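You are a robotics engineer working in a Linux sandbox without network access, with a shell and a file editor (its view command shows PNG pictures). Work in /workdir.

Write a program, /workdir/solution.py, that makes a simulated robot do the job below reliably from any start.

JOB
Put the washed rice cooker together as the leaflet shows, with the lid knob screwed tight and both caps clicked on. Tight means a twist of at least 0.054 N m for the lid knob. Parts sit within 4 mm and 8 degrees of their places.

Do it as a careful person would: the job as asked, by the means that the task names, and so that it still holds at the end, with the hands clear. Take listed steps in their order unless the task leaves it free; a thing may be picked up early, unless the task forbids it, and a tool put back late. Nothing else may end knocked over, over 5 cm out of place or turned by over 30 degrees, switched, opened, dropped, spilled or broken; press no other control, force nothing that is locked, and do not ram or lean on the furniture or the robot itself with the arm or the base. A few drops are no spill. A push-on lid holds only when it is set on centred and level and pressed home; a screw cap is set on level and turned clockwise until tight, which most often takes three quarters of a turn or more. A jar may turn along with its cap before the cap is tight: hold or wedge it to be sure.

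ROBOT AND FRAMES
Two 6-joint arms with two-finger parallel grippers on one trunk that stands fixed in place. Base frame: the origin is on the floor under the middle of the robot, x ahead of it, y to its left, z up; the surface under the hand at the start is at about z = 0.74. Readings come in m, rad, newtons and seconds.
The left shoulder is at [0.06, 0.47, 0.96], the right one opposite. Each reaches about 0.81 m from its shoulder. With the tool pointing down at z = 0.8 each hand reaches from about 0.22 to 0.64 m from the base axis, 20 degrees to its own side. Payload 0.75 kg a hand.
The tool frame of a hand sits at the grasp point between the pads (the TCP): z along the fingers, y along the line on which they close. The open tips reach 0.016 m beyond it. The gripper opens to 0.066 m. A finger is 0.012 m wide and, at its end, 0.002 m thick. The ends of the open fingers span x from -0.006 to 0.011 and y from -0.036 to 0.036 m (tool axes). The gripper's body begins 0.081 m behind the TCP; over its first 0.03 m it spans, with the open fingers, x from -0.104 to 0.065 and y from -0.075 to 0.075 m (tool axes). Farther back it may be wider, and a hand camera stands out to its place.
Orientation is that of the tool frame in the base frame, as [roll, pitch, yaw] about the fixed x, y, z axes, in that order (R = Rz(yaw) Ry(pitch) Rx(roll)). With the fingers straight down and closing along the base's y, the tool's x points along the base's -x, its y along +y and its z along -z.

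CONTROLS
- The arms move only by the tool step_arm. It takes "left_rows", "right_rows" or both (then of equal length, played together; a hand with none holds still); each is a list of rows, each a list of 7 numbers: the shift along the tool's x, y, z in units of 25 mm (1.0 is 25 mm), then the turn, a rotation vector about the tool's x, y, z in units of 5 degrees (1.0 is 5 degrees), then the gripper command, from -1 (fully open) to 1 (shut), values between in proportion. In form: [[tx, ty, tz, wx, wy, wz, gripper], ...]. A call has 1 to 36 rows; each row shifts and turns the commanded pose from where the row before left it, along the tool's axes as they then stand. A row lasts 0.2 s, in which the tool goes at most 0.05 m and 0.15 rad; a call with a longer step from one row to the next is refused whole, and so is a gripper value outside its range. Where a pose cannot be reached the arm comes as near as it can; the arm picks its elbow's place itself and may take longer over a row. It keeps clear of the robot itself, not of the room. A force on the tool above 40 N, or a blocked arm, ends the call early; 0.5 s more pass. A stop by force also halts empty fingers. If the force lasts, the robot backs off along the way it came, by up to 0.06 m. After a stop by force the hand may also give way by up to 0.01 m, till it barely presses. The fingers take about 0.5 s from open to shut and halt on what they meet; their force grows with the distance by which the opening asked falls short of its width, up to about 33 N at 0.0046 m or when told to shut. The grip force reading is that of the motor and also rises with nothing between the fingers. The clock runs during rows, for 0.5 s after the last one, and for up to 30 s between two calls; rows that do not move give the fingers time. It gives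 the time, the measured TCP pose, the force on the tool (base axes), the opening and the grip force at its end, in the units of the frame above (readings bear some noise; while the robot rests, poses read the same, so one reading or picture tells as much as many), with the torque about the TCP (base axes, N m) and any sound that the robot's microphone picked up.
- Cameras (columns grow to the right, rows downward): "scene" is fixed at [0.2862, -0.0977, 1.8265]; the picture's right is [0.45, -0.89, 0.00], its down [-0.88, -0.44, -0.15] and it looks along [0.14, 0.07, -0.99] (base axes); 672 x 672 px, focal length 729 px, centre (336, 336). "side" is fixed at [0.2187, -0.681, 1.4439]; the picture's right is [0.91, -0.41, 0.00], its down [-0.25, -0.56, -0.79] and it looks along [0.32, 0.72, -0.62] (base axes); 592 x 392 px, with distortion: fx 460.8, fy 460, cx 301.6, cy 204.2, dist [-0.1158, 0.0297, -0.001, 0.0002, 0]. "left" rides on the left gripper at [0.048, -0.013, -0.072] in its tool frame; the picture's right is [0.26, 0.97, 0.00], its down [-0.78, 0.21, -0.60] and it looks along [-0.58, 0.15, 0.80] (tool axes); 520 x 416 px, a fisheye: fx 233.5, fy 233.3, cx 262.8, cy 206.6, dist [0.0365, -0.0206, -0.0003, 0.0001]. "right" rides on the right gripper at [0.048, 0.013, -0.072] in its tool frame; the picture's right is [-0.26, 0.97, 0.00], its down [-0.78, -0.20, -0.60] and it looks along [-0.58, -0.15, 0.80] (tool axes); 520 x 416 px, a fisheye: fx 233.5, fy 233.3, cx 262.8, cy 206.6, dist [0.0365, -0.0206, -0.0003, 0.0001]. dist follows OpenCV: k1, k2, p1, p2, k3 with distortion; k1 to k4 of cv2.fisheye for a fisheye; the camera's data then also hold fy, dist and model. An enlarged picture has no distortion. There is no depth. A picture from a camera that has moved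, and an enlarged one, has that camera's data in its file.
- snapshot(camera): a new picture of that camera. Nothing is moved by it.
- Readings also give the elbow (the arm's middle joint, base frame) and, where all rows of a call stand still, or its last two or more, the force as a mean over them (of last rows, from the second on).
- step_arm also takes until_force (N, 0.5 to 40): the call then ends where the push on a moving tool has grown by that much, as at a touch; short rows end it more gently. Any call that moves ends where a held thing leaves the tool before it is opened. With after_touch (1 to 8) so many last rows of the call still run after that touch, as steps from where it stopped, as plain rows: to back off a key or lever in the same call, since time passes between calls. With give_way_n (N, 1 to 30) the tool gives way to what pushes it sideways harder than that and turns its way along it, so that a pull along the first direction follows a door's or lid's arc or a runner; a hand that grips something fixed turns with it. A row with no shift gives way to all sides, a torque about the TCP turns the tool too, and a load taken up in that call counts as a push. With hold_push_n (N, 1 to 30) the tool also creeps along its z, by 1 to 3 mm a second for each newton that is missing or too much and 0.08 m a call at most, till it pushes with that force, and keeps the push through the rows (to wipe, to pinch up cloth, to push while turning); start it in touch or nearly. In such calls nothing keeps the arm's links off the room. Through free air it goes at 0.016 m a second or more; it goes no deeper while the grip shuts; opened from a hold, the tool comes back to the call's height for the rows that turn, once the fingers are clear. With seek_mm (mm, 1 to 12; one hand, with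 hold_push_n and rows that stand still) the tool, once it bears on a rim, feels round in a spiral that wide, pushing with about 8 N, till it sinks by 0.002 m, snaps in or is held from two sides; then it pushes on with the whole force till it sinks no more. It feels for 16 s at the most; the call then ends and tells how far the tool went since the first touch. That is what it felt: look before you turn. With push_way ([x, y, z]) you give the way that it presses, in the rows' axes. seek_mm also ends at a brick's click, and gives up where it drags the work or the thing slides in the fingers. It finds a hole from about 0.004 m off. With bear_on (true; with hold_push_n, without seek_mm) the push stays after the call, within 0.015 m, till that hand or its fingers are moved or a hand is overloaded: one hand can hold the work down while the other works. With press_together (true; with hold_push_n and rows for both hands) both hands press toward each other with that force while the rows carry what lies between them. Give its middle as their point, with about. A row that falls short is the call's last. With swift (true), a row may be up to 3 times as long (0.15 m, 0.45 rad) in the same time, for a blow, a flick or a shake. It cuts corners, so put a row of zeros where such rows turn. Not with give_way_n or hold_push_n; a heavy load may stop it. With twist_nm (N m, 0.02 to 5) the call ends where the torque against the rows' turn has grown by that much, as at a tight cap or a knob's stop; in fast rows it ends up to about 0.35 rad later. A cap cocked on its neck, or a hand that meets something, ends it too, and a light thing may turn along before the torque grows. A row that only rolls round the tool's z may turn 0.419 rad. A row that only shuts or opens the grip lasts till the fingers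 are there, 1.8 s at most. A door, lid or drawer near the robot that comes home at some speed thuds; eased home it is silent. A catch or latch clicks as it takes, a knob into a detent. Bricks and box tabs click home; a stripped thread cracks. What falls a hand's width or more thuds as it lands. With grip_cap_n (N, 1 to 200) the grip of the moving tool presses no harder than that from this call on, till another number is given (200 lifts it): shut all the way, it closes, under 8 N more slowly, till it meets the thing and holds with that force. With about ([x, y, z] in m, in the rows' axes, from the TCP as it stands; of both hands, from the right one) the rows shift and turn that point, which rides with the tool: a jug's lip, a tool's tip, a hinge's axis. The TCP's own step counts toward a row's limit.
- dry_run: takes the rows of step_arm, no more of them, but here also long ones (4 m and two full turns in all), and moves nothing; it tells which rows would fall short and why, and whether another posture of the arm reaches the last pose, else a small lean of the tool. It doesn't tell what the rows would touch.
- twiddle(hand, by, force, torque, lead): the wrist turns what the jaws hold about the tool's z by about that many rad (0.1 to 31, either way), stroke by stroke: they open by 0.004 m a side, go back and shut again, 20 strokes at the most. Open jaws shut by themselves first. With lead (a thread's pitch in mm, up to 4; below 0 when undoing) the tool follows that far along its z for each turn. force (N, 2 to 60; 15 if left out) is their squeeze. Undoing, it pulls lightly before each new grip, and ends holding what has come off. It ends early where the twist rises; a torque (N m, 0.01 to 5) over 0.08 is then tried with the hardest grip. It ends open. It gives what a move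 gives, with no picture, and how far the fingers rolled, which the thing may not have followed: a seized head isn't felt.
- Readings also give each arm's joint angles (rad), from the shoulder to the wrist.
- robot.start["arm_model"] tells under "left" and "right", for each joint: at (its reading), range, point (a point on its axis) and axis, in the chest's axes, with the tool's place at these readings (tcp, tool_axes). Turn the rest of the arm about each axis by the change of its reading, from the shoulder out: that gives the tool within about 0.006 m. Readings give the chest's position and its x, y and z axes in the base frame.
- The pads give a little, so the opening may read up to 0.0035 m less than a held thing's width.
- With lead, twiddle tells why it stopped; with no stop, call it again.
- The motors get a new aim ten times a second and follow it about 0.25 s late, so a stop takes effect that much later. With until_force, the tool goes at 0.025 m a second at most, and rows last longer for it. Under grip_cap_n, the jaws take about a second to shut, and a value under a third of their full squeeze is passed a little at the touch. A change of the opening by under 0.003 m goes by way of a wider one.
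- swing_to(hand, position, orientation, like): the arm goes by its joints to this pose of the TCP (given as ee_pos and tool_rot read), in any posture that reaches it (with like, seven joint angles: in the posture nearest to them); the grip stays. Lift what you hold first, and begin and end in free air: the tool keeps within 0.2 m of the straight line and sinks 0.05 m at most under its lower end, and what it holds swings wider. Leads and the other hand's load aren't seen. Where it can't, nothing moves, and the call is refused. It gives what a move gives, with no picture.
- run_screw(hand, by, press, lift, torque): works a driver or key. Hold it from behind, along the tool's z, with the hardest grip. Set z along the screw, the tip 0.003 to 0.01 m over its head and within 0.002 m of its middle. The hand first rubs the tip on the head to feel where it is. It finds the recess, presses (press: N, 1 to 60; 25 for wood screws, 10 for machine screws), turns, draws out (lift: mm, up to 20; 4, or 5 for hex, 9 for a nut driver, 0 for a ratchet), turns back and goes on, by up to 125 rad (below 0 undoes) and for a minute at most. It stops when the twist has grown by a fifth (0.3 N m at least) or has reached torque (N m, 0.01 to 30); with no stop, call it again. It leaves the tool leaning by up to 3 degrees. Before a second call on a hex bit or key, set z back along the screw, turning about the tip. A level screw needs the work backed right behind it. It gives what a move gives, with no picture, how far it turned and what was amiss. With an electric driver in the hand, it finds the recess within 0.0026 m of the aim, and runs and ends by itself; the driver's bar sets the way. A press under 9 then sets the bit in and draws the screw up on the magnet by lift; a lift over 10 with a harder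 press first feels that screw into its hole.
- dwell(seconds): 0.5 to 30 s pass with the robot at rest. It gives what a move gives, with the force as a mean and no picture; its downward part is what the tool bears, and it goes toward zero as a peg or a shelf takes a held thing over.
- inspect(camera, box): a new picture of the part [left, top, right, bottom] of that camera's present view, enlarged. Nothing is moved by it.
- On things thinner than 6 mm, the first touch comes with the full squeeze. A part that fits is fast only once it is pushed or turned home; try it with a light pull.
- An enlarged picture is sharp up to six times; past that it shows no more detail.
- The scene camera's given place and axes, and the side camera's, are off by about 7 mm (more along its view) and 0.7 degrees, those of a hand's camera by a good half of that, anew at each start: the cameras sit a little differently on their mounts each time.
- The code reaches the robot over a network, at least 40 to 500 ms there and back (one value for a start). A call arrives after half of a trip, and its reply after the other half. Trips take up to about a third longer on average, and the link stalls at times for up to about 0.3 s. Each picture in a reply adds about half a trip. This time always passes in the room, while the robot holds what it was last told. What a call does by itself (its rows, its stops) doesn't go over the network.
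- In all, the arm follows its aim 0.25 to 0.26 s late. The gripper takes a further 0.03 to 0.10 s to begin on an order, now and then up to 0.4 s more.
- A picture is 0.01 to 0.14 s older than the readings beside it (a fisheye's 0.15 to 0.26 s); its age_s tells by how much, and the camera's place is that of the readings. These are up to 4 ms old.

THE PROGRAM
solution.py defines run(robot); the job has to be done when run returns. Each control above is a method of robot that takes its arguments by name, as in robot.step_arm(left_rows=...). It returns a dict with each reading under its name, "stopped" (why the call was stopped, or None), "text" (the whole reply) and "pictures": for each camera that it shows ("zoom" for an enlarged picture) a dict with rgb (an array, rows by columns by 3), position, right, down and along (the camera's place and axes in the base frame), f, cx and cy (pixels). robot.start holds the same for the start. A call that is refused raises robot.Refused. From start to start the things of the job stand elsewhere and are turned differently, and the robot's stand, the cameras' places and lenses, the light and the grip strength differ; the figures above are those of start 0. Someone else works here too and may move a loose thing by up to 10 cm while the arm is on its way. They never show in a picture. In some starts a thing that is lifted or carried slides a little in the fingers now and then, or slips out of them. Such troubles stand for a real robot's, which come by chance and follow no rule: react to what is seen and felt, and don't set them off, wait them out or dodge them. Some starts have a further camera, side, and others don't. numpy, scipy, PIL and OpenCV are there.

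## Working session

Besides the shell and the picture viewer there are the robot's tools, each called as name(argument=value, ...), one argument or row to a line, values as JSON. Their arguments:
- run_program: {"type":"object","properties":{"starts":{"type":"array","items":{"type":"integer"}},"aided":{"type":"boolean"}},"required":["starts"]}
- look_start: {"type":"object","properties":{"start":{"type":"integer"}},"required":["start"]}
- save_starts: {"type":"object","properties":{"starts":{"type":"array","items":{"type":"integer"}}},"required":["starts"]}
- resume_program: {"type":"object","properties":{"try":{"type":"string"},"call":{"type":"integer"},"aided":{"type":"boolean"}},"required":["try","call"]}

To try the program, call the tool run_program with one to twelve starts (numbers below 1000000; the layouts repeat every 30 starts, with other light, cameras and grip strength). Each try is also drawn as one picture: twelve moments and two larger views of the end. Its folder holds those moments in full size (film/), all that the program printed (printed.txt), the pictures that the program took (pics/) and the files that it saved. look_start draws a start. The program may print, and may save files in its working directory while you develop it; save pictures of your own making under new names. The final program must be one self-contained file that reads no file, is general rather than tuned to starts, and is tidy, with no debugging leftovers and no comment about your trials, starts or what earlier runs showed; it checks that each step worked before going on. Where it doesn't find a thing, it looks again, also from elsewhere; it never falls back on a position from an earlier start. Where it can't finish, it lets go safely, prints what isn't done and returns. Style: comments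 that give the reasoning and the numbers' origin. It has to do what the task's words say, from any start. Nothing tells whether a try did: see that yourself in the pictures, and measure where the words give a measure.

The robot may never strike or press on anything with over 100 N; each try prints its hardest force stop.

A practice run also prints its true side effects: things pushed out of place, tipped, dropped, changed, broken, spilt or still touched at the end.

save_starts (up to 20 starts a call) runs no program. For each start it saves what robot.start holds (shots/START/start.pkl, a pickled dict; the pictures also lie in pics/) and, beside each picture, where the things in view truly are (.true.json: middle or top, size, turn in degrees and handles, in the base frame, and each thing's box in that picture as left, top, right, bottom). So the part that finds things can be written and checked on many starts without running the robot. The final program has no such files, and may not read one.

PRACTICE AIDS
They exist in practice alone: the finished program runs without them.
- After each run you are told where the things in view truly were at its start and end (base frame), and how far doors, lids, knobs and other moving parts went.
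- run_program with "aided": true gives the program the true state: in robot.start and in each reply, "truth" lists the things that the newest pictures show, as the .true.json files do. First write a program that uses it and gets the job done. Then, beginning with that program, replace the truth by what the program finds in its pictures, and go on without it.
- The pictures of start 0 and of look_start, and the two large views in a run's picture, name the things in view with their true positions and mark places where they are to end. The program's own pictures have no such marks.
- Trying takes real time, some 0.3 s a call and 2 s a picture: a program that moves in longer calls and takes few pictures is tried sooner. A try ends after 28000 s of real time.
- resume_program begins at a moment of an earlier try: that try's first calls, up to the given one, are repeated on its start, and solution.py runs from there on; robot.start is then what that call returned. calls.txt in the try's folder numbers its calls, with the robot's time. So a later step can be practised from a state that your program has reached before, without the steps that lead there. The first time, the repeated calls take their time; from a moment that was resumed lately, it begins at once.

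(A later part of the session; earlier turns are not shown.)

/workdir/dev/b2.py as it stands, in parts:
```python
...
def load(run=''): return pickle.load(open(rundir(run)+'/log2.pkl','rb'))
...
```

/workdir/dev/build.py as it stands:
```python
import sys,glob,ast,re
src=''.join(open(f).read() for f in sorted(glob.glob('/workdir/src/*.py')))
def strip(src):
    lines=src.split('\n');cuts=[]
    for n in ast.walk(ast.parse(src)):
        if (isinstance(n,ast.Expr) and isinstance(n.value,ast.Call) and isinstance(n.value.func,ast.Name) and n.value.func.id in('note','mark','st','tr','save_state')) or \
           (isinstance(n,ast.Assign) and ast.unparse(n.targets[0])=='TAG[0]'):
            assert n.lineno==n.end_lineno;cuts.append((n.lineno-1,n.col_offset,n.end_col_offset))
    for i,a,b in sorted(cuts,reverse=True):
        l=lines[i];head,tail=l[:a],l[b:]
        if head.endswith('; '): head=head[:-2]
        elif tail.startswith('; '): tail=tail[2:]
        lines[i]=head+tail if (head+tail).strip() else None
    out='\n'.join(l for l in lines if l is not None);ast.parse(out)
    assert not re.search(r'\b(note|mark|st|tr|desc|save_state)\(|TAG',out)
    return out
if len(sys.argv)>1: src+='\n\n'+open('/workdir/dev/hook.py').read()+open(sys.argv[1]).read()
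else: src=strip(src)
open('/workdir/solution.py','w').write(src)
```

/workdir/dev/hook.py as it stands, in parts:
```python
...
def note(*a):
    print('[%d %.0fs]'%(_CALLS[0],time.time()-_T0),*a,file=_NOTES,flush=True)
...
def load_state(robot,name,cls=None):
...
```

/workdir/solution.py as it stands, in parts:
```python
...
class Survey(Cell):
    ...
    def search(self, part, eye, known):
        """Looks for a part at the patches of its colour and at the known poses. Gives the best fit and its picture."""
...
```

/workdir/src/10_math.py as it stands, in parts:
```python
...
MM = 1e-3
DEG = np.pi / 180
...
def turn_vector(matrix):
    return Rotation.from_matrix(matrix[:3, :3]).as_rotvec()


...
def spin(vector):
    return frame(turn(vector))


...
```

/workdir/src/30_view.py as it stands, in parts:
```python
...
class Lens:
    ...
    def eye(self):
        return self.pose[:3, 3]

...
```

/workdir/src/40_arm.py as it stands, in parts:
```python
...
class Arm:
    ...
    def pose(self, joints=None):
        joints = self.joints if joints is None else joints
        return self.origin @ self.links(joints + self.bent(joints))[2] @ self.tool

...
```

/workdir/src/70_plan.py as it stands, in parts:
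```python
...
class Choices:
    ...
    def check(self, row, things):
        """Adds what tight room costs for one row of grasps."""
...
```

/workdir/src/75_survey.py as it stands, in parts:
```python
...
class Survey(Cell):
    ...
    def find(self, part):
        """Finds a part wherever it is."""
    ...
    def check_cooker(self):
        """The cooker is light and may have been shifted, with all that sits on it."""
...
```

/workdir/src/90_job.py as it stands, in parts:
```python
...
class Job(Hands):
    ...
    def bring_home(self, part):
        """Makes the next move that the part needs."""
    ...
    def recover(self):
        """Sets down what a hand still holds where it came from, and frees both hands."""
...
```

run_program(
  starts=[330,331,332,333,334,335,336,337,338,339],
)

```text
start 330: the program ran to its end; ended at 1236 s after 732 calls; force stops 0; side effects: none; picture: runs/051_start330/film.png
truly, at the start (base frame, m): inner pot middle [0.536, 0.279, 0.789], turned -90.0 degrees; steam basket middle [0.369, 0.279, 0.768], turned -90.0 degrees; cooker lid middle [0.623, -0.178, 0.768], turned 93.0 degrees; drip cup middle [0.352, 0.161, 0.769], turned 36.0 degrees; paddle holder middle [0.337, -0.057, 0.771], turned 12.0 degrees; rice paddle middle [0.356, -0.222, 0.824], turned -90.0 degrees; lid knob middle [0.262, 0.022, 0.755], turned 96.0 degrees; vent cap middle [0.406, -0.237, 0.757], turned -154.0 degrees; switch cap middle [0.265, 0.226, 0.748], turned -109.0 degrees; rice cooker middle [0.501, 0.065, 0.802], turned -90.0 degrees; walnut board middle [0.451, 0.054, 0.761], turned -90.0 degrees; tamari flask middle [0.316, -0.355, 0.756], turned -87.0 degrees; dinner tray middle [0.394, 0.534, 0.749],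 turned -90.0 degrees; white cruet middle [0.666, 0.269, 0.778], turned -50.0 degrees; mirin flask middle [0.391, -0.355, 0.756], turned -94.0 degrees; green teacup middle [0.674, 0.189, 0.773], turned -90.0 degrees
truly, at the end (base frame, m): inner pot middle [0.517, 0.054, 0.834], turned -46.0 degrees; steam basket middle [0.515, 0.054, 0.867], turned -46.0 degrees; cooker lid middle [0.515, 0.055, 0.889], turned -91.0 degrees; drip cup middle [0.517, 0.155, 0.819], turned -90.0 degrees; paddle holder middle [0.515, -0.043, 0.821], turned -90.0 degrees; rice paddle middle [0.516, -0.05, 0.876], turned 90.0 degrees; lid knob middle [0.515, 0.055, 0.908], turned -150.0 degrees; vent cap middle [0.553, 0.054, 0.9], turned -140.0 degrees; switch cap middle [0.419, 0.054, 0.801], turned -94.0 degrees; tamari flask middle [0.316, -0.355, 0.756], turned -87.0 degrees; brown carton left bottom flap middle [0.336, -0.525, 0.748], turned to 0.0 degrees (shut 90.0, open 0.0); mirin flask middle [0.391, -0.355, 0.756], turned -94.0 degrees; brown carton front bottom flap middle [0.332, -0.555, 0.742], turned to 0.0 degrees (shut 90.0, open 0.0); dinner tray middle [0.394, 0.534, 0.749], turned -90.0 degrees; brown carton left wall middle [0.416, -0.525, 0.748], turned to 2.0 degrees (shut 90.0, open 0.0); starch packet middle [0.471, -0.353, 0.758], turned -85.0 degrees
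truly, parts that move: brown carton left bottom flap turns from 90 (shut) to 0 (open) degrees: 0 at the start, 0 to 0 on the way, 0 at the end; brown carton front bottom flap turns from 90 (shut) to 0 (open) degrees: 0 at the start, 0 to 0 on the way, 0 at the end; brown carton left wall turns from 90 (shut) to 0 (open) degrees: 2 at the start, 2 to 2 on the way, 2 at the end
switch cap: the arm fell short.
switch cap: the arm fell short.
The rice cooker is put together.

start 331: the program ran to its end; ended at 1711 s after 836 calls; force stops 0; side effects: none; picture: runs/051_start331/film.png
truly, at the start (base frame, m): inner pot middle [0.586, 0.279, 0.789], turned -90.0 degrees; steam basket middle [0.367, 0.26, 0.768], turned 88.0 degrees; cooker lid middle [0.619, -0.143, 0.769], turned -80.0 degrees; drip cup middle [0.35, 0.136, 0.769], turned 101.0 degrees; paddle holder middle [0.499, -0.247, 0.771], turned 86.0 degrees; rice paddle middle [0.406, -0.222, 0.824], turned -90.0 degrees; lid knob middle [0.324, -0.206, 0.756], turned -74.0 degrees; vent cap middle [0.506, -0.089, 0.757], turned -121.0 degrees; switch cap middle [0.33, 0.081, 0.754], turned 56.0 degrees; walnut board middle [0.501, 0.054, 0.761], turned -90.0 degrees; rice cooker middle [0.551, 0.065, 0.802], turned -90.0 degrees; tamari flask middle [0.366, -0.355, 0.756], turned -87.0 degrees; mirin flask middle [0.441, -0.355, 0.756], turned -94.0 degrees; starch packet middle [0.521, -0.353, 0.758], turned -85.0 degrees; sesame tin middle [0.606, -0.31, 0.759], turned -82.0 degrees
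truly, at the end (base frame, m): inner pot middle [0.567, 0.053, 0.834], turned -97.0 degrees; steam basket middle [0.567, 0.054, 0.867], turned 103.0 degrees; cooker lid middle [0.567, 0.054, 0.889], turned -91.0 degrees; drip cup middle [0.566, 0.155, 0.819], turned 90.0 degrees; paddle holder middle [0.566, -0.043, 0.821], turned -91.0 degrees; rice paddle middle [0.565, -0.048, 0.876], turned 90.0 degrees; lid knob middle [0.567, 0.054, 0.908], turned 91.0 degrees; vent cap middle [0.605, 0.053, 0.9], turned -33.0 degrees; switch cap middle [0.47, 0.054, 0.801], turned -90.0 degrees; tamari flask middle [0.366, -0.355, 0.756], turned -87.0 degrees; brown carton left bottom flap middle [0.386, -0.525, 0.748], turned to 0.0 degrees (shut 90.0, open 0.0); brown carton front bottom flap middle [0.382, -0.555, 0.742], turned to 0.0 degrees (shut 90.0, open 0.0); dinner tray middle [0.444, 0.534, 0.749], turned -90.0 degrees; mirin flask middle [0.441, -0.355, 0.756], turned -94.0 degrees; brown carton left wall middle [0.466, -0.525, 0.748], turned to 2.0 degrees (shut 90.0, open 0.0); brown carton middle [0.466, -0.555, 0.742], turned -90.0 degrees
truly, parts that move: brown carton left bottom flap turns from 90 (shut) to 0 (open) degrees: 0 at the start, 0 to 0 on the way, 0 at the end; brown carton front bottom flap turns from 90 (shut) to 0 (open) degrees: 0 at the start, 0 to 0 on the way, 0 at the end; brown carton left wall turns from 90 (shut) to 0 (open) degrees: 2 at the start, 2 to 2 on the way, 2 at the end
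The rice cooker is put together.

start 332: the program ran to its end; ended at 1052 s after 638 calls; force stops 0; side effects: none; picture: runs/051_start332/film.png
truly, at the start (base frame, m): inner pot middle [0.586, 0.279, 0.789], turned -90.0 degrees; steam basket middle [0.419, 0.279, 0.768], turned -90.0 degrees; cooker lid middle [0.542, -0.163, 0.769], turned -35.0 degrees; drip cup middle [0.413, -0.013, 0.769], turned -124.0 degrees; paddle holder middle [0.392, -0.063, 0.771], turned -93.0 degrees; rice paddle middle [0.406, -0.222, 0.824], turned -90.0 degrees; lid knob middle [0.324, -0.158, 0.757], turned 102.0 degrees; vent cap middle [0.414, -0.189, 0.757], turned -32.0 degrees; switch cap middle [0.356, 0.08, 0.757], turned 114.0 degrees; walnut board middle [0.501, 0.054, 0.761], turned -90.0 degrees; rice cooker middle [0.551, 0.065, 0.802], turned -90.0 degrees; tamari flask middle [0.366, -0.355, 0.756], turned -87.0 degrees; mirin flask middle [0.441, -0.355, 0.756], turned -94.0 degrees
truly, at the end (base frame, m): inner pot middle [0.569, 0.053, 0.834], turned -112.0 degrees; steam basket middle [0.567, 0.055, 0.867], turned -114.0 degrees; cooker lid middle [0.566, 0.053, 0.889], turned -91.0 degrees; drip cup middle [0.567, 0.154, 0.819], turned -90.0 degrees; paddle holder middle [0.566, -0.043, 0.821], turned -91.0 degrees; rice paddle middle [0.564, -0.05, 0.876], turned 89.0 degrees; lid knob middle [0.566, 0.053, 0.908], turned 163.0 degrees; vent cap middle [0.604, 0.052, 0.9], turned 147.0 degrees; switch cap middle [0.469, 0.054, 0.801], turned 89.0 degrees; tamari flask middle [0.366, -0.355, 0.756], turned -87.0 degrees; brown carton left bottom flap middle [0.386, -0.525, 0.748], turned to 0.0 degrees (shut 90.0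, open 0.0); brown carton front bottom flap middle [0.382, -0.555, 0.742], turned to 0.0 degrees (shut 90.0, open 0.0); dinner tray middle [0.444, 0.534, 0.749], turned -90.0 degrees; mirin flask middle [0.441, -0.355, 0.756], turned -94.0 degrees; brown carton left wall middle [0.466, -0.525, 0.748], turned to 2.0 degrees (shut 90.0, open 0.0); brown carton middle [0.466, -0.555, 0.742], turned -90.0 degrees
truly, parts that move: brown carton left bottom flap turns from 90 (shut) to 0 (open) degrees: 0 at the start, 0 to 0 on the way, 0 at the end; brown carton front bottom flap turns from 90 (shut) to 0 (open) degrees: 0 at the start, 0 to 0 on the way, 0 at the end; brown carton left wall turns from 90 (shut) to 0 (open) degrees: 2 at the start, 2 to 2 on the way, 2 at the end
The rice cooker is put together.

start 333: the program ran to its end; ended at 947 s after 617 calls; force stops 0; side effects: none; picture: runs/051_start333/film.png
truly, at the start (base frame, m): inner pot middle [0.536, 0.329, 0.789], turned -90.0 degrees; steam basket middle [0.369, 0.329, 0.768], turned -90.0 degrees; cooker lid middle [0.626, -0.132, 0.768], turned -76.0 degrees; drip cup middle [0.316, 0.218, 0.769], turned 30.0 degrees; paddle holder middle [0.316, -0.081, 0.771], turned 144.0 degrees; rice paddle middle [0.356, -0.172, 0.824], turned -90.0 degrees; lid knob middle [0.289, 0.129, 0.761], turned 174.0 degrees; vent cap middle [0.314, 0.028, 0.757], turned 35.0 degrees; switch cap middle [0.509, -0.08, 0.757], turned -119.0 degrees; rice cooker middle [0.501, 0.115, 0.802], turned -90.0 degrees; walnut board middle [0.451, 0.104, 0.761], turned -90.0 degrees; tamari flask middle [0.316, -0.305, 0.756], turned -87.0 degrees; mirin flask middle [0.391, -0.305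, 0.756], turned -94.0 degrees; starch packet middle [0.471, -0.303, 0.758], turned -85.0 degrees; sesame tin middle [0.556, -0.26, 0.759], turned -82.0 degrees; green teacup middle [0.674, 0.239, 0.773], turned -90.0 degrees
truly, at the end (base frame, m): inner pot middle [0.518, 0.104, 0.834], turned -62.0 degrees; steam basket middle [0.517, 0.103, 0.867], turned -48.0 degrees; cooker lid middle [0.515, 0.105, 0.889], turned -93.0 degrees; drip cup middle [0.516, 0.204, 0.819], turned -91.0 degrees; paddle holder middle [0.515, 0.007, 0.821], turned -92.0 degrees; rice paddle middle [0.516, -0.001, 0.876], turned -92.0 degrees; lid knob middle [0.515, 0.105, 0.908], turned -128.0 degrees; vent cap middle [0.553, 0.103, 0.9], turned 136.0 degrees; switch cap middle [0.419, 0.105, 0.801], turned -91.0 degrees; brown carton left bottom flap middle [0.336, -0.475, 0.748], turned to 0.0 degrees (shut 90.0, open 0.0); brown carton front bottom flap middle [0.332, -0.505, 0.742], turned to 0.0 degrees (shut 90.0, open 0.0); brown carton left wall middle [0.416, -0.475, 0.748], turned to 2.0 degrees (shut 90.0, open 0.0); tamari flask middle [0.316, -0.305, 0.756], turned -87.0 degrees; brown carton middle [0.416, -0.505, 0.742], turned -90.0 degrees; dinner tray middle [0.394, 0.584, 0.749], turned -90.0 degrees; mirin flask middle [0.391, -0.305, 0.756], turned -94.0 degrees
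truly, parts that move: brown carton left bottom flap turns from 90 (shut) to 0 (open) degrees: 0 at the start, 0 to 0 on the way, 0 at the end; brown carton front bottom flap turns from 90 (shut) to 0 (open) degrees: 0 at the start, 0 to 0 on the way, 0 at the end; brown carton left wall turns from 90 (shut) to 0 (open) degrees: 2 at the start, 2 to 2 on the way, 2 at the end; brown carton left top flap turns from 90 (shut) to 0 (open) degrees: 0 at the start, 0 to 0 on the way, 0 at the end; brown carton front top flap turns from 90 (shut) to 0 (open) degrees: 0 at the start, 0 to 0 on the way, 0 at the end
drip cup: the drip cup is not where it should be.
The rice cooker is put together.

start 334: the program ran to its end; ended at 1079 s after 706 calls; force stops 0; side effects: none; picture: runs/051_start334/film.png
truly, at the start (base frame, m): inner pot middle [0.536, 0.229, 0.789], turned -90.0 degrees; steam basket middle [0.369, 0.229, 0.768], turned -90.0 degrees; cooker lid middle [0.583, -0.185, 0.769], turned -91.0 degrees; drip cup middle [0.313, -0.045, 0.769], turned 96.0 degrees; paddle holder middle [0.292, 0.008, 0.771], turned -106.0 degrees; rice paddle middle [0.356, -0.272, 0.824], turned -90.0 degrees; lid knob middle [0.352, -0.201, 0.761], turned 173.0 degrees; vent cap middle [0.354, -0.003, 0.757], turned -92.0 degrees; switch cap middle [0.458, -0.149, 0.757], turned 161.0 degrees; rice cooker middle [0.501, 0.015, 0.802], turned -90.0 degrees; walnut board middle [0.451, 0.004, 0.761], turned -90.0 degrees; tamari flask middle [0.316, -0.405, 0.756], turned -87.0 degrees; mirin flask middle [0.391, -0.405, 0.756], turned -94.0 degrees; green teacup middle [0.674, 0.139, 0.773], turned -90.0 degrees; white cruet middle [0.666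, 0.219, 0.778], turned -50.0 degrees; dinner tray middle [0.394, 0.484, 0.749], turned -90.0 degrees
truly, at the end (base frame, m): inner pot middle [0.516, 0.004, 0.834], turned 98.0 degrees; steam basket middle [0.517, 0.003, 0.867], turned 141.0 degrees; cooker lid middle [0.517, 0.003, 0.889], turned -90.0 degrees; drip cup middle [0.517, 0.104, 0.819], turned 90.0 degrees; paddle holder middle [0.515, -0.093, 0.821], turned -90.0 degrees; rice paddle middle [0.513, -0.1, 0.876], turned -90.0 degrees; lid knob middle [0.517, 0.003, 0.908], turned -114.0 degrees; vent cap middle [0.555, 0.003, 0.9], turned 134.0 degrees; switch cap middle [0.419, 0.004, 0.801], turned 90.0 degrees; tamari flask middle [0.316, -0.405, 0.756], turned -87.0 degrees; mirin flask middle [0.391, -0.405, 0.756], turned -94.0 degrees; dinner tray middle [0.394, 0.484, 0.749], turned -90.0 degrees; brown carton left bottom flap middle [0.336, -0.575, 0.748], turned to 0.0 degrees (shut 90.0, open 0.0); starch packet middle [0.471, -0.403, 0.758], turned -85.0 degrees; brown carton front bottom flap middle [0.332, -0.605, 0.742], turned to 0.0 degrees (shut 90.0, open 0.0); brown carton left wall middle [0.416, -0.575, 0.748], turned to 2.0 degrees (shut 90.0, open 0.0)
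truly, parts that move: brown carton left bottom flap turns from 90 (shut) to 0 (open) degrees: 0 at the start, 0 to 0 on the way, 0 at the end; brown carton front bottom flap turns from 90 (shut) to 0 (open) degrees: 0 at the start, 0 to 0 on the way, 0 at the end; brown carton left wall turns from 90 (shut) to 0 (open) degrees: 2 at the start, 2 to 2 on the way, 2 at the end
steam basket: the steam basket is not where it should be.
The rice cooker is put together.

start 335: the program ran to its end; ended at 1229 s after 784 calls; force stops 0; side effects: none; picture: runs/051_start335/film.png
truly, at the start (base frame, m): inner pot middle [0.536, 0.229, 0.789], turned -90.0 degrees; steam basket middle [0.349, 0.238, 0.768], turned 83.0 degrees; cooker lid middle [0.611, -0.213, 0.769], turned 69.0 degrees; drip cup middle [0.34, -0.144, 0.769], turned -106.0 degrees; paddle holder middle [0.418, -0.139, 0.771], turned 81.0 degrees; rice paddle middle [0.356, -0.272, 0.824], turned -90.0 degrees; lid knob middle [0.272, -0.151, 0.756], turned 53.0 degrees; vent cap middle [0.268, -0.261, 0.747], turned -168.0 degrees; switch cap middle [0.379, 0.008, 0.757], turned -88.0 degrees; rice cooker middle [0.501, 0.015, 0.802], turned -90.0 degrees; walnut board middle [0.451, 0.004, 0.761], turned -90.0 degrees; green teacup middle [0.674, 0.139, 0.773], turned -90.0 degrees; white cruet middle [0.666, 0.219, 0.778], turned -50.0 degrees; tamari flask middle [0.316, -0.405, 0.756], turned -87.0 degrees; mirin flask middle [0.391, -0.405, 0.756], turned -94.0 degrees; yellow shaker middle [0.661, 0.289, 0.766], turned -90.0 degrees
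truly, at the end (base frame, m): inner pot middle [0.517, 0.003, 0.834], turned 163.0 degrees; steam basket middle [0.516, 0.004, 0.867], turned 104.0 degrees; cooker lid middle [0.517, 0.003, 0.889], turned -91.0 degrees; drip cup middle [0.517, 0.106, 0.819], turned -90.0 degrees; paddle holder middle [0.516, -0.093, 0.821], turned -89.0 degrees; rice paddle middle [0.516, -0.101, 0.876], turned -89.0 degrees; lid knob middle [0.517, 0.003, 0.908], turned -78.0 degrees; vent cap middle [0.555, 0.002, 0.9], turned 71.0 degrees; switch cap middle [0.419, 0.004, 0.803], turned -90.0 degrees; dinner tray middle [0.394, 0.484, 0.749], turned -90.0 degrees; brown carton back bottom flap middle [0.332, -0.745, 0.751], turned to 0.0 degrees (shut 90.0, open 0.0); brown carton front bottom flap middle [0.332, -0.605, 0.742], turned to 0.0 degrees (shut 90.0, open 0.0); brown carton left bottom flap middle [0.336, -0.575, 0.748], turned to 0.0 degrees (shut 90.0, open 0.0); brown carton back wall middle [0.416, -0.745, 0.751], turned to 178.0 degrees (shut 90.0, open 0.0); brown carton middle [0.416, -0.605, 0.742], turned -90.0 degrees; brown carton left wall middle [0.416, -0.575, 0.748], turned to 2.0 degrees (shut 90.0, open 0.0)
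truly, parts that move: brown carton back bottom flap turns from 90 (shut) to 0 (open) degrees: 0 at the start, 0 to 0 on the way, 0 at the end; brown carton front bottom flap turns from 90 (shut) to 0 (open) degrees: 0 at the start, 0 to 0 on the way, 0 at the end; brown carton left bottom flap turns from 90 (shut) to 0 (open) degrees: 0 at the start, 0 to 0 on the way, 0 at the end; brown carton back wall turns from 90 (shut) to 0 (open) degrees: 178 at the start, 178 to 178 on the way, 178 at the end; brown carton left wall turns from 90 (shut) to 0 (open) degrees: 2 at the start, 2 to 2 on the way, 2 at the end
inner pot: stopped in row 8 (left hand): the held thing left the tool; the commanded pose is now the measured one.
steam basket: the steam basket is not where it should be.
vent cap: the arm fell short.
vent cap: the arm fell short.
vent cap: the arm fell short.
The rice cooker is put together.

start 336: the program ran to its end; ended at 1383 s after 854 calls; force stops 0; side effects: none; picture: runs/051_start336/film.png
truly, at the start (base frame, m): inner pot middle [0.536, 0.329, 0.789], turned -90.0 degrees; steam basket middle [0.324, 0.322, 0.768], turned -76.0 degrees; cooker lid middle [0.506, -0.135, 0.769], turned 16.0 degrees; drip cup middle [0.352, 0.147, 0.769], turned 101.0 degrees; paddle holder middle [0.298, -0.108, 0.771], turned 116.0 degrees; rice paddle middle [0.356, -0.172, 0.824], turned -90.0 degrees; lid knob middle [0.36, 0.007, 0.761], turned 96.0 degrees; vent cap middle [0.343, 0.213, 0.757], turned 143.0 degrees; switch cap middle [0.375, -0.113, 0.757], turned 72.0 degrees; rice cooker middle [0.501, 0.115, 0.802], turned -90.0 degrees; walnut board middle [0.451, 0.104, 0.761], turned -90.0 degrees; tamari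 flask middle [0.316, -0.305, 0.756], turned -87.0 degrees; mirin flask middle [0.391, -0.305, 0.756], turned -94.0 degrees; green teacup middle [0.674, 0.239, 0.773], turned -90.0 degrees; starch packet middle [0.471, -0.303, 0.758], turned -85.0 degrees; white cruet middle [0.666, 0.319, 0.778], turned -50.0 degrees
truly, at the end (base frame, m): inner pot middle [0.518, 0.101, 0.834], turned -146.0 degrees; steam basket middle [0.517, 0.104, 0.867], turned -146.0 degrees; cooker lid middle [0.517, 0.102, 0.889], turned -92.0 degrees; drip cup middle [0.517, 0.205, 0.819], turned 90.0 degrees; paddle holder middle [0.517, 0.007, 0.821], turned -91.0 degrees; rice paddle middle [0.518, -0.001, 0.876], turned -91.0 degrees; lid knob middle [0.517, 0.102, 0.908], turned 110.0 degrees; vent cap middle [0.555, 0.101, 0.9], turned 135.0 degrees; switch cap middle [0.42, 0.104, 0.801], turned 88.0 degrees; brown carton left bottom flap middle [0.336, -0.475, 0.748], turned to 0.0 degrees (shut 90.0, open 0.0); brown carton front bottom flap middle [0.332, -0.505, 0.742], turned to 0.0 degrees (shut 90.0, open 0.0); brown carton left wall middle [0.416, -0.475, 0.748], turned to 2.0 degrees (shut 90.0, open 0.0); tamari flask middle [0.316, -0.305, 0.756], turned -87.0 degrees; brown carton middle [0.416, -0.505, 0.742], turned -90.0 degrees; dinner tray middle [0.394, 0.584, 0.749], turned -90.0 degrees; mirin flask middle [0.391, -0.305, 0.756], turned -94.0 degrees
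truly, parts that move: brown carton left bottom flap turns from 90 (shut) to 0 (open) degrees: 0 at the start, 0 to 0 on the way, 0 at the end; brown carton front bottom flap turns from 90 (shut) to 0 (open) degrees: 0 at the start, 0 to 0 on the way, 0 at the end; brown carton left wall turns from 90 (shut) to 0 (open) degrees: 2 at the start, 2 to 2 on the way, 2 at the end; brown carton left top flap turns from 90 (shut) to 0 (open) degrees: 0 at the start, 0 to 0 on the way, 0 at the end; brown carton front top flap turns from 90 (shut) to 0 (open) degrees: 0 at the start, 0 to 0 on the way, 0 at the end
switch cap: the switch cap stays on top.
inner pot: stopped in row 11 (left hand): the held thing left the tool; the commanded pose is now the measured one.
paddle holder: the paddle holder is not where it should be.
paddle holder: stopped in row 8 (right hand): the held thing left the tool; the commanded pose is now the measured one.
The rice cooker is put together.

start 337: the program ran to its end; ended at 1240 s after 709 calls; force stops 0; side effects: none; picture: runs/051_start337/film.png
truly, at the start (base frame, m): inner pot middle [0.586, 0.279, 0.789], turned -90.0 degrees; steam basket middle [0.419, 0.279, 0.768], turned -90.0 degrees; cooker lid middle [0.619, -0.172, 0.769], turned 134.0 degrees; drip cup middle [0.337, 0.144, 0.769], turned -97.0 degrees; paddle holder middle [0.484, -0.102, 0.771], turned -167.0 degrees; rice paddle middle [0.406, -0.222, 0.824], turned -90.0 degrees; lid knob middle [0.327, -0.081, 0.757], turned 173.0 degrees; vent cap middle [0.324, -0.239, 0.747], turned 110.0 degrees; switch cap middle [0.359, 0.049, 0.757], turned -51.0 degrees; walnut board middle [0.501, 0.054, 0.761], turned -90.0 degrees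; rice cooker middle [0.551, 0.065, 0.802], turned -90.0 degrees; tamari flask middle [0.366, -0.355, 0.756], turned -87.0 degrees; mirin flask middle [0.441, -0.355, 0.756], turned -94.0 degrees; starch packet middle [0.521, -0.353, 0.758], turned -85.0 degrees; sesame tin middle [0.606, -0.31, 0.759], turned -82.0 degrees
truly, at the end (base frame, m): inner pot middle [0.567, 0.052, 0.834], turned -125.0 degrees; steam basket middle [0.566, 0.054, 0.867], turned -95.0 degrees; cooker lid middle [0.566, 0.053, 0.889], turned -92.0 degrees; drip cup middle [0.566, 0.156, 0.819], turned -90.0 degrees; paddle holder middle [0.567, -0.043, 0.821], turned -90.0 degrees; rice paddle middle [0.565, -0.05, 0.876], turned 90.0 degrees; lid knob middle [0.566, 0.053, 0.908], turned -114.0 degrees; vent cap middle [0.604, 0.052, 0.9], turned -86.0 degrees; switch cap middle [0.469, 0.054, 0.801], turned 88.0 degrees; tamari flask middle [0.366, -0.355, 0.756], turned -87.0 degrees; brown carton left bottom flap middle [0.386, -0.525, 0.748], turned to 0.0 degrees (shut 90.0, open 0.0); brown carton front bottom flap middle [0.382, -0.555, 0.742], turned to 0.0 degrees (shut 90.0, open 0.0); dinner tray middle [0.444, 0.534, 0.749], turned -90.0 degrees; mirin flask middle [0.441, -0.355, 0.756], turned -94.0 degrees; brown carton left wall middle [0.466, -0.525, 0.748], turned to 2.0 degrees (shut 90.0, open 0.0); brown carton middle [0.466, -0.555, 0.742], turned -90.0 degrees
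truly, parts that move: brown carton left bottom flap turns from 90 (shut) to 0 (open) degrees: 0 at the start, 0 to 0 on the way, 0 at the end; brown carton front bottom flap turns from 90 (shut) to 0 (open) degrees: 0 at the start, 0 to 0 on the way, 0 at the end; brown carton left wall turns from 90 (shut) to 0 (open) degrees: 2 at the start, 2 to 2 on the way, 2 at the end
inner pot: the inner pot is not where it should be.
The rice cooker is put together.

start 338: the program ran to its end; ended at 1631 s after 947 calls; force stops 0; side effects: none; picture: runs/051_start338/film.png
truly, at the start (base frame, m): inner pot middle [0.636, 0.229, 0.789], turned -90.0 degrees; steam basket middle [0.469, 0.229, 0.768], turned -90.0 degrees; cooker lid middle [0.671, -0.208, 0.769], turned -159.0 degrees; drip cup middle [0.416, -0.067, 0.769], turned -52.0 degrees; paddle holder middle [0.493, -0.196, 0.771], turned -172.0 degrees; rice paddle middle [0.456, -0.272, 0.824], turned -90.0 degrees; lid knob middle [0.367, 0.076, 0.751], turned 141.0 degrees; vent cap middle [0.458, 0.031, 0.757], turned 0.0 degrees; switch cap middle [0.545, -0.136, 0.757], turned -95.0 degrees; walnut board middle [0.551, 0.004, 0.761], turned -90.0 degrees; rice cooker middle [0.601, 0.015, 0.802], turned -90.0 degrees; tamari flask middle [0.416, -0.405, 0.756], turned -87.0 degrees; mirin flask middle [0.491, -0.405, 0.756], turned -94.0 degrees; dinner tray middle [0.494, 0.484, 0.749], turned -90.0 degrees
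truly, at the end (base frame, m): inner pot middle [0.616, 0.002, 0.834], turned -180.0 degrees; steam basket middle [0.616, 0.002, 0.867], turned 134.0 degrees; cooker lid middle [0.615, 0.003, 0.889], turned -91.0 degrees; drip cup middle [0.613, 0.105, 0.819], turned -89.0 degrees; paddle holder middle [0.617, -0.092, 0.821], turned -90.0 degrees; rice paddle middle [0.616, -0.098, 0.876], turned 90.0 degrees; lid knob middle [0.615, 0.003, 0.908], turned -134.0 degrees; vent cap middle [0.653, 0.002, 0.9], turned -150.0 degrees; switch cap middle [0.518, 0.003, 0.803], turned -88.0 degrees; tamari flask middle [0.416, -0.405, 0.756], turned -87.0 degrees; brown carton left bottom flap middle [0.436, -0.575, 0.748], turned to 0.0 degrees (shut 90.0, open 0.0); mirin flask middle [0.491, -0.405, 0.756], turned -94.0 degrees; dinner tray middle [0.494, 0.484, 0.749], turned -90.0 degrees; brown carton front bottom flap middle [0.432, -0.605, 0.742], turned to 0.0 degrees (shut 90.0, open 0.0); brown carton left wall middle [0.516, -0.575, 0.748], turned to 2.0 degrees (shut 90.0, open 0.0); starch packet middle [0.571, -0.403, 0.758], turned -85.0 degrees
truly, parts that move: brown carton left bottom flap turns from 90 (shut) to 0 (open) degrees: 0 at the start, 0 to 0 on the way, 0 at the end; brown carton front bottom flap turns from 90 (shut) to 0 (open) degrees: 0 at the start, 0 to 0 on the way, 0 at the end; brown carton left wall turns from 90 (shut) to 0 (open) degrees: 2 at the start, 2 to 2 on the way, 2 at the end; brown carton left top flap turns from 90 (shut) to 0 (open) degrees: 0 at the start, 0 to 0 on the way, 0 at the end
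The rice cooker is put together.

start 339: the program ran to its end; ended at 1326 s after 845 calls; force stops 0; side effects: none; picture: runs/051_start339/film.png
truly, at the start (base frame, m): inner pot middle [0.597, 0.29, 0.789], turned -179.0 degrees; steam basket middle [0.419, 0.279, 0.768], turned -90.0 degrees; cooker lid middle [0.662, -0.161, 0.769], turned 89.0 degrees; drip cup middle [0.338, 0.049, 0.769], turned -48.0 degrees; paddle holder middle [0.521, -0.291, 0.754], turned 63.0 degrees; rice paddle middle [0.406, -0.222, 0.824], turned -90.0 degrees; lid knob middle [0.381, 0.13, 0.761], turned 33.0 degrees; vent cap middle [0.31, 0.172, 0.747], turned 177.0 degrees; switch cap middle [0.462, -0.203, 0.757], turned 79.0 degrees; mirin flask middle [0.441, -0.355, 0.756], turned -94.0 degrees; tamari flask middle [0.366, -0.355, 0.756], turned -87.0 degrees; starch packet middle [0.521, -0.353, 0.758], turned -85.0 degrees; sesame tin middle [0.606, -0.31, 0.759], turned -82.0 degrees; ginger tin middle [0.611, -0.39, 0.76], turned -102.0 degrees; rice cooker middle [0.551, 0.065, 0.802], turned -90.0 degrees; walnut board middle [0.501, 0.054, 0.761], turned -90.0 degrees
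truly, at the end (base frame, m): inner pot middle [0.566, 0.053, 0.834], turned 75.0 degrees; steam basket middle [0.567, 0.053, 0.867], turned 152.0 degrees; cooker lid middle [0.567, 0.054, 0.889], turned -88.0 degrees; drip cup middle [0.567, 0.155, 0.819], turned -90.0 degrees; paddle holder middle [0.567, -0.043, 0.821], turned -90.0 degrees; rice paddle middle [0.567, -0.051, 0.876], turned 90.0 degrees; lid knob middle [0.567, 0.054, 0.908], turned 80.0 degrees; vent cap middle [0.605, 0.055, 0.9], turned -11.0 degrees; switch cap middle [0.469, 0.054, 0.801], turned 88.0 degrees; tamari flask middle [0.366, -0.355, 0.756], turned -87.0 degrees; brown carton left bottom flap middle [0.386, -0.525, 0.748], turned to 0.0 degrees (shut 90.0, open 0.0); brown carton front bottom flap middle [0.382, -0.555, 0.742], turned to 0.0 degrees (shut 90.0, open 0.0); dinner tray middle [0.444, 0.534, 0.749], turned -90.0 degrees; mirin flask middle [0.441, -0.355, 0.756], turned -94.0 degrees; brown carton left wall middle [0.466, -0.525, 0.748], turned to 2.0 degrees (shut 90.0, open 0.0); brown carton middle [0.466, -0.555, 0.742], turned -90.0 degrees
truly, parts that move: brown carton left bottom flap turns from 90 (shut) to 0 (open) degrees: 0 at the start, 0 to 0 on the way, 0 at the end; brown carton front bottom flap turns from 90 (shut) to 0 (open) degrees: 0 at the start, 0 to 0 on the way, 0 at the end; brown carton left wall turns from 90 (shut) to 0 (open) degrees: 2 at the start, 2 to 2 on the way, 2 at the end; brown carton left top flap turns from 90 (shut) to 0 (open) degrees: 0 at the start, 0 to 0 on the way, 0 at the end
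The rice cooker is put together.
```

View /workdir/runs/051_start339/film.png

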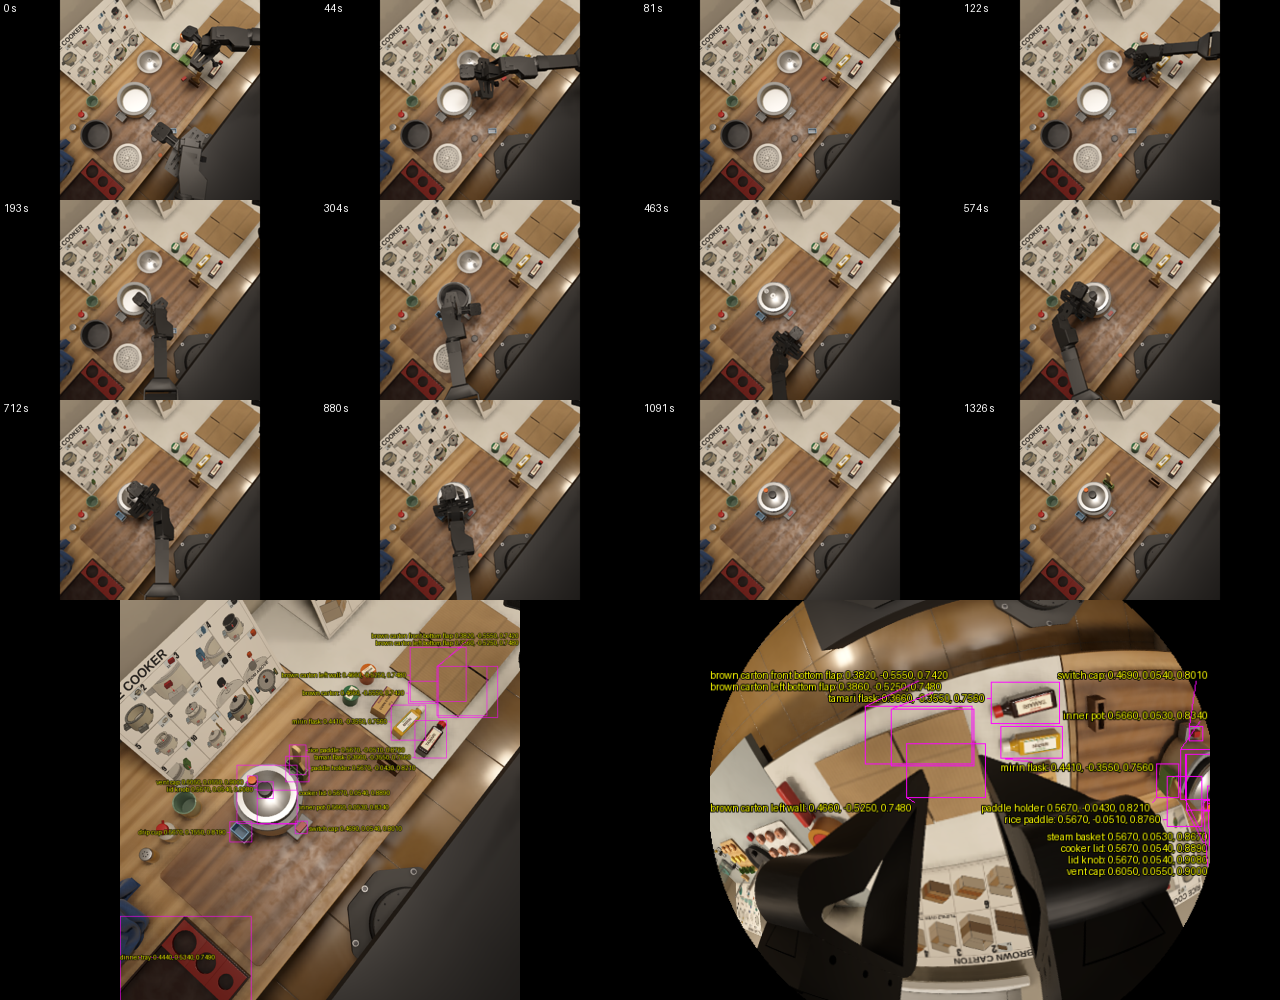

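```bash
cd /workdir; ls runs/051_start339 runs/051_start339/film; ls shots/9 shots/9/pics; python3 -c "
import json,glob
f=sorted(glob.glob('shots/9/pics/*scene*.true.json'))[0]
d=json.load(open(f))
print(type(d))
for t in (d if isinstance(d,list) else d.get('things',d)):
    if 'paddle' in t['name'] or 'cooker' in t['name']: print(t)
"; grep -h "truth paddle" runs/049_*/notes.txt | cut -c1-150
```

```text
runs/051_start339:
calls.txt
film
film.png
pics
printed.txt
solution.py

runs/051_start339/film:
00_0s.png
01_44s.png
02_81s.png
03_122s.png
04_193s.png
05_304s.png
06_463s.png
07_574s.png
08_712s.png
09_880s.png
10_1091s.png
11_1326s.png
shots/9:
pics
start.pkl

shots/9/pics:
000_left.json
000_left.png
000_left.true.json
000_right.json
000_right.png
000_right.true.json
000_scene.json
000_scene.png
000_scene.true.json
000_side.json
000_side.png
000_side.true.json
<class 'dict'>
{'name': 'cooker lid', 'centre': [0.662, -0.161, 0.769], 'size': [0.134, 0.134, 0.038], 'yaw': 89.0, 'tilt': 0, 'foot_top_z': [0.75, 0.788], 'box': [134, 339, 225, 430]}
{'name': 'paddle holder', 'centre': [0.521, -0.291, 0.754], 'size': [0.028, 0.056, 0.042], 'yaw': 63.0, 'tilt': 90, 'foot_top_z': [0.74, 0.768], 'box': [135, 240, 180, 287]}
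{'name': 'rice paddle', 'centre': [0.406, -0.222, 0.824], 'size': [0.009, 0.046, 0.145], 'yaw': -90.0, 'tilt': 1, 'foot_top_z': [0.752, 0.897], 'box': [211, 179, 242, 231]}
{'name': 'rice cooker', 'centre': [0.551, 0.065, 0.802], 'size': [0.212, 0.19, 0.105], 'yaw': -90.0, 'tilt': 0, 'foot_top_z': [0.75, 0.855], 'box': [275, 321, 421, 454]}
[758 1218s]    truth paddle holder paddle ho [516. -42. 821.] y-90.0 t0; rice cook [502.  66. 802.] y-90.0 t0;
[793 1266s]    truth paddle rice padd [518. -49. 876.] y-88.0 t2; rice cook [502.  66. 802.] y-90.0 t0;
[556 980s]    truth paddle holder paddle ho [516.   7. 821.] y-90.0 t2; rice cook [501. 115. 802.] y-90.0 t0;
[593 1035s]    truth paddle rice padd [515.   0. 876.] y-90.0 t1; rice cook [501. 115. 802.] y-90.0 t0;
[767 1306s]    truth paddle holder paddle ho [566. -43. 821.] y-90.0 t2; rice cook [552.  65. 802.] y-90.0 t0;
[806 1362s]    truth paddle rice padd [567. -51. 876.] y90.0 t2; rice cook [552.  65. 802.] y-90.0 t0;
[716 1200s]    truth paddle holder paddle ho [567. -43. 821.] y-90.0 t2; rice cook [552.  65. 802.] y-90.0 t0;
[759 1261s]    truth paddle rice padd [564. -51. 876.] y-91.0 t1; rice cook [552.  65. 802.] y-90.0 t0;
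[774 1403s]    truth paddle holder paddle ho [567. -43. 821.] y-90.0 t2; rice cook [552.  65. 802.] y-90.0 t0;
[807 1455s]    truth paddle rice padd [566. -51. 876.] y90.0 t2; rice cook [552.  65. 802.] y-90.0 t0;
[612 1031s]    truth paddle holder paddle ho [517.   7. 821.] y-90.0 t2; rice cook [502. 115. 802.] y-90.0 t0;
[646 1080s]    truth paddle rice padd [516.  -1. 876.] y-90.0 t2; rice cook [502. 115. 802.] y-90.0 t0;
[705 1202s]    truth paddle holder paddle ho [566. -43. 821.] y-91.0 t1; rice cook [551.  65. 802.] y-90.0 t0;
[740 1251s]    truth paddle rice padd [565. -49. 876.] y89.0 t1; rice cook [551.  65. 802.] y-90.0 t0;
[696 1329s]    truth paddle holder paddle ho [516. -93. 821.] y-90.0 t0; rice cook [502.  15. 802.] y-90.0 t0;
[733 1379s]    truth paddle rice padd [ 515. -100.  876.] y-90.0 t1; rice cook [502.  15. 802.] y-90.0 t0;
```

```bash
cd /workdir; python3 - <<'EOF'
import glob,re
for f in sorted(glob.glob('runs/*/notes.txt')):
    t=open(f).read()
    m=re.findall(r'truth paddle rice padd \[([^\]]*)\] y(\S+) t(\d+); rice cook \[([^\]]*)\]',t)
    if not m: continue
    h=re.findall(r'truth paddle holder paddle ho \[([^\]]*)\] y(\S+) t(\d+)',t)
    p=[float(x) for x in m[-1][0].split()];c=[float(x) for x in m[-1][3].split()]
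    s=open(f.replace('notes.txt','solution.py')).read()
    home=re.search(r"'paddle holder', \(0, (\S+), 54\)",s)
    op=re.findall(r'open pad \[([^\]]*)\]',t)[-1]
    left=re.findall(r'left \[([^\]]*)\]',t)
    print(f[5:-10],home and home[1],'dx %.0f dy %.0f z %.0f'%(p[0]-c[0]-15,p[1]-c[1]+11,p[2]),'t',m[-1][2],'| holder t',h and h[-1][2],'| pad',op.split()[:2], re.findall(r'===== paddle (\w+:\S+)',t)[-1])
EOF
```

```text
037_start60 -100.3 dx -1 dy -105 z 876 t 3 | holder t 1 | pad ['-7.2', '-97.'] Rw9:37@0>37@0
037_start62 -100.3 dx -160 dy -201 z 772 t 104 | holder t 0 | pad ['4.3', '-108.1'] Rw9:44@0>45@0
037_start64 -100.3 dx -1 dy -106 z 876 t 3 | holder t 2 | pad ['-0.3', '-101.1'] Rw9:22@1>22@0
037_start66 -100.3 dx -162 dy -201 z 771 t 103 | holder t 0 | pad ['-1.6', '-96.8'] Lw9:48@-3>45@0
039_start101 -101.3 dx -165 dy -260 z 786 t 64 | holder t 179 | pad ['1.9', '-103.9'] Rw18:44@-91>45@91
039_start103 -101.3 dx 3 dy -103 z 876 t 2 | holder t 2 | pad ['-2.7', '-107.3'] Rw9:44@0>45@0
039_start91 -101.3 dx -2 dy -105 z 876 t 2 | holder t 2 | pad ['-1.5', '-103.8'] Rw9:37@179>37@0
039_start92 -101.3 dx 2 dy -104 z 876 t 1 | holder t 1 | pad ['5.6', '-105.1'] Rw9:37@178>37@0
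039_start93 -101.3 dx -12 dy -104 z 876 t 2 | holder t 0 | pad ['-15.8', '-101.3'] Rw18:37@-90>37@84
039_start97 -101.3 dx 0 dy -104 z 876 t 2 | holder t 2 | pad ['1.9', '-101.2'] Rw9:44@0>45@0
039_start98 -101.3 dx 2 dy -106 z 876 t 3 | holder t 2 | pad ['5.5', '-103.8'] Rw9:44@0>45@0
039_start99 -101.3 dx 1 dy -103 z 876 t 1 | holder t 2 | pad ['2.6', '-103.5'] Rw9:37@179>37@0
042_start101 -101.3 dx -3 dy -103 z 876 t 1 | holder t 0 | pad ['-2.6', '-103.8'] Rw9:37@178>37@-1
042_start103 -101.3 dx -1 dy -106 z 876 t 3 | holder t 2 | pad ['-1.', '-101.5'] Rw9:44@0>45@0
042_start233 -101.3 dx -1 dy -104 z 876 t 0 | holder t 0 | pad ['-0.1', '-104.3'] Rw9:30@179>30@0
042_start92 -101.3 dx -1 dy -105 z 876 t 2 | holder t 1 | pad ['0.3', '-101.4'] Rw9:37@178>37@0
042_start98 -101.3 dx -2 dy -105 z 876 t 1 | holder t 2 | pad ['0.3', '-103.'] Rw9:37@179>37@0
043_start134 -101.3 dx 1 dy -105 z 876 t 2 | holder t 1 | pad ['1.7', '-100.1'] Rw9:37@178>37@0
043_start136 -101.3 dx 0 dy -104 z 876 t 1 | holder t 2 | pad ['2.', '-102.9'] Rw9:37@179>37@0
043_start137 -101.3 dx -2 dy -104 z 876 t 2 | holder t 1 | pad ['1.2', '-102.5'] Rw9:14@2>15@-3
043_start138 -101.3 dx -4 dy -105 z 876 t 1 | holder t 2 | pad ['-6.8', '-106.7'] Rw18:37@-90>37@87
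043_start139 -101.3 dx -4 dy -106 z 876 t 3 | holder t 1 | pad ['-2.5', '-103.4'] Rw9:52@0>52@-2
043_start140 -101.3 dx 3 dy -104 z 876 t 2 | holder t 2 | pad ['5.2', '-105.'] Rw9:44@0>45@0
043_start141 -101.3 dx -5 dy -102 z 876 t 1 | holder t 1 | pad ['-6.1', '-102.8'] Rw9:82@0>82@0
043_start142 -101.3 dx -2 dy -106 z 876 t 3 | holder t 2 | pad ['1.9', '-102.7'] Rw9:22@1>22@2
043_start222 -101.3 dx -2 dy -104 z 876 t 1 | holder t 0 | pad ['1.1', '-103.1'] Rw9:14@5>15@0
043_start225 -101.3 dx 0 dy -105 z 876 t 2 | holder t 1 | pad ['-1.6', '-102.8'] Rw9:37@179>37@0
044_start120 -101.3 dx -7 dy -105 z 876 t 1 | holder t 1 | pad ['-4.6', '-102.9'] Rw9:30@178>30@-5
044_start144 -101.3 dx -1 dy -105 z 876 t 3 | holder t 1 | pad ['-0.7', '-102.4'] Rw9:44@0>45@0
044_start145 -101.3 dx 0 dy -105 z 876 t 3 | holder t 1 | pad ['3.9', '-102.5'] Rw9:37@179>37@0
044_start146 -101.3 dx 0 dy -104 z 876 t 1 | holder t 0 | pad ['-1.', '-103.6'] Rw9:45@0>45@0
044_start147 -101.3 dx 1 dy -104 z 876 t 1 | holder t 2 | pad ['1.7', '-104.6'] Rw9:37@178>37@0
044_start148 -101.3 dx 0 dy -105 z 876 t 2 | holder t 1 | pad ['0.6', '-101.5'] Rw9:38@179>37@0
044_start149 -101.3 dx -3 dy -105 z 876 t 3 | holder t 2 | pad ['0.7', '-103.1'] Rw9:14@2>15@-1
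044_start222 -101.3 dx -4 dy -106 z 876 t 2 | holder t 2 | pad ['-3.5', '-104.1'] Rw9:14@5>15@-3
046_start318 -101.3 dx -4 dy -105 z 876 t 2 | holder t 2 | pad ['-5.2', '-101.3'] Rw18:37@-90>37@88
046_start321 -101.3 dx -2 dy -106 z 876 t 3 | holder t 1 | pad ['-4.5', '-102.9'] Rw9:82@0>82@-1Traceback (most recent call last):
  File "<stdin>", line 12, in <module>
IndexError: list index out of range
```

```bash
cd /workdir; python3 - <<'EOF'
import json,glob,collections
c=collections.Counter()
for f in glob.glob('shots/*/pics/000_scene.true.json'):
    d=json.load(open(f))
    for t in d.get('things',d):
        if t['name']=='rice paddle': c[(t['tilt'],t['centre'][2],tuple(t['size']))]+=1
print(c)
print([k for k in d if k!='things'])
EOF
cat > exp/e20.py <<'EOF'
import os,glob
def experiment(robot):
    n=os.getcwd().split('start')[-1].split('_')[0]
    c=load_state(robot,f'/workdir/runs/049_start{n}/s8.pkl');p=c.things['paddle']
    c.check_cooker();c.check(p)
    for y in (-99.3,-98.3,-100.3,-99.3,-98.3,-99.3,-98.3,-100.3):
        p.home[1,3]=y*MM
        try:
            c.bring_home(p)
        except c.mishaps as e:
            note('TROUBLE',e);c.recover();c.find(p)
        T=robot.truth
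        ck=np.array(T['rice cooker']['centre'])*1e3+[15,-11,-52]
        note('RESULT aim',y,'paddle',np.array(T['rice paddle']['centre'])*1e3-ck,'t',T['rice paddle']['tilt'],'holder',np.array(T['paddle holder']['centre'])*1e3-ck,'t',T['paddle holder']['tilt'],'seen',p.centre*1e3,turn_vector(p.pose@(spin(Z*np.pi) if p.pose[0,0]<0 else np.eye(4)))/DEG)
EOF
python3 dev/build.py exp/e20.py
```

```text
Counter({(1, 0.824, (0.009, 0.046, 0.145)): 80})
['time_s']
```

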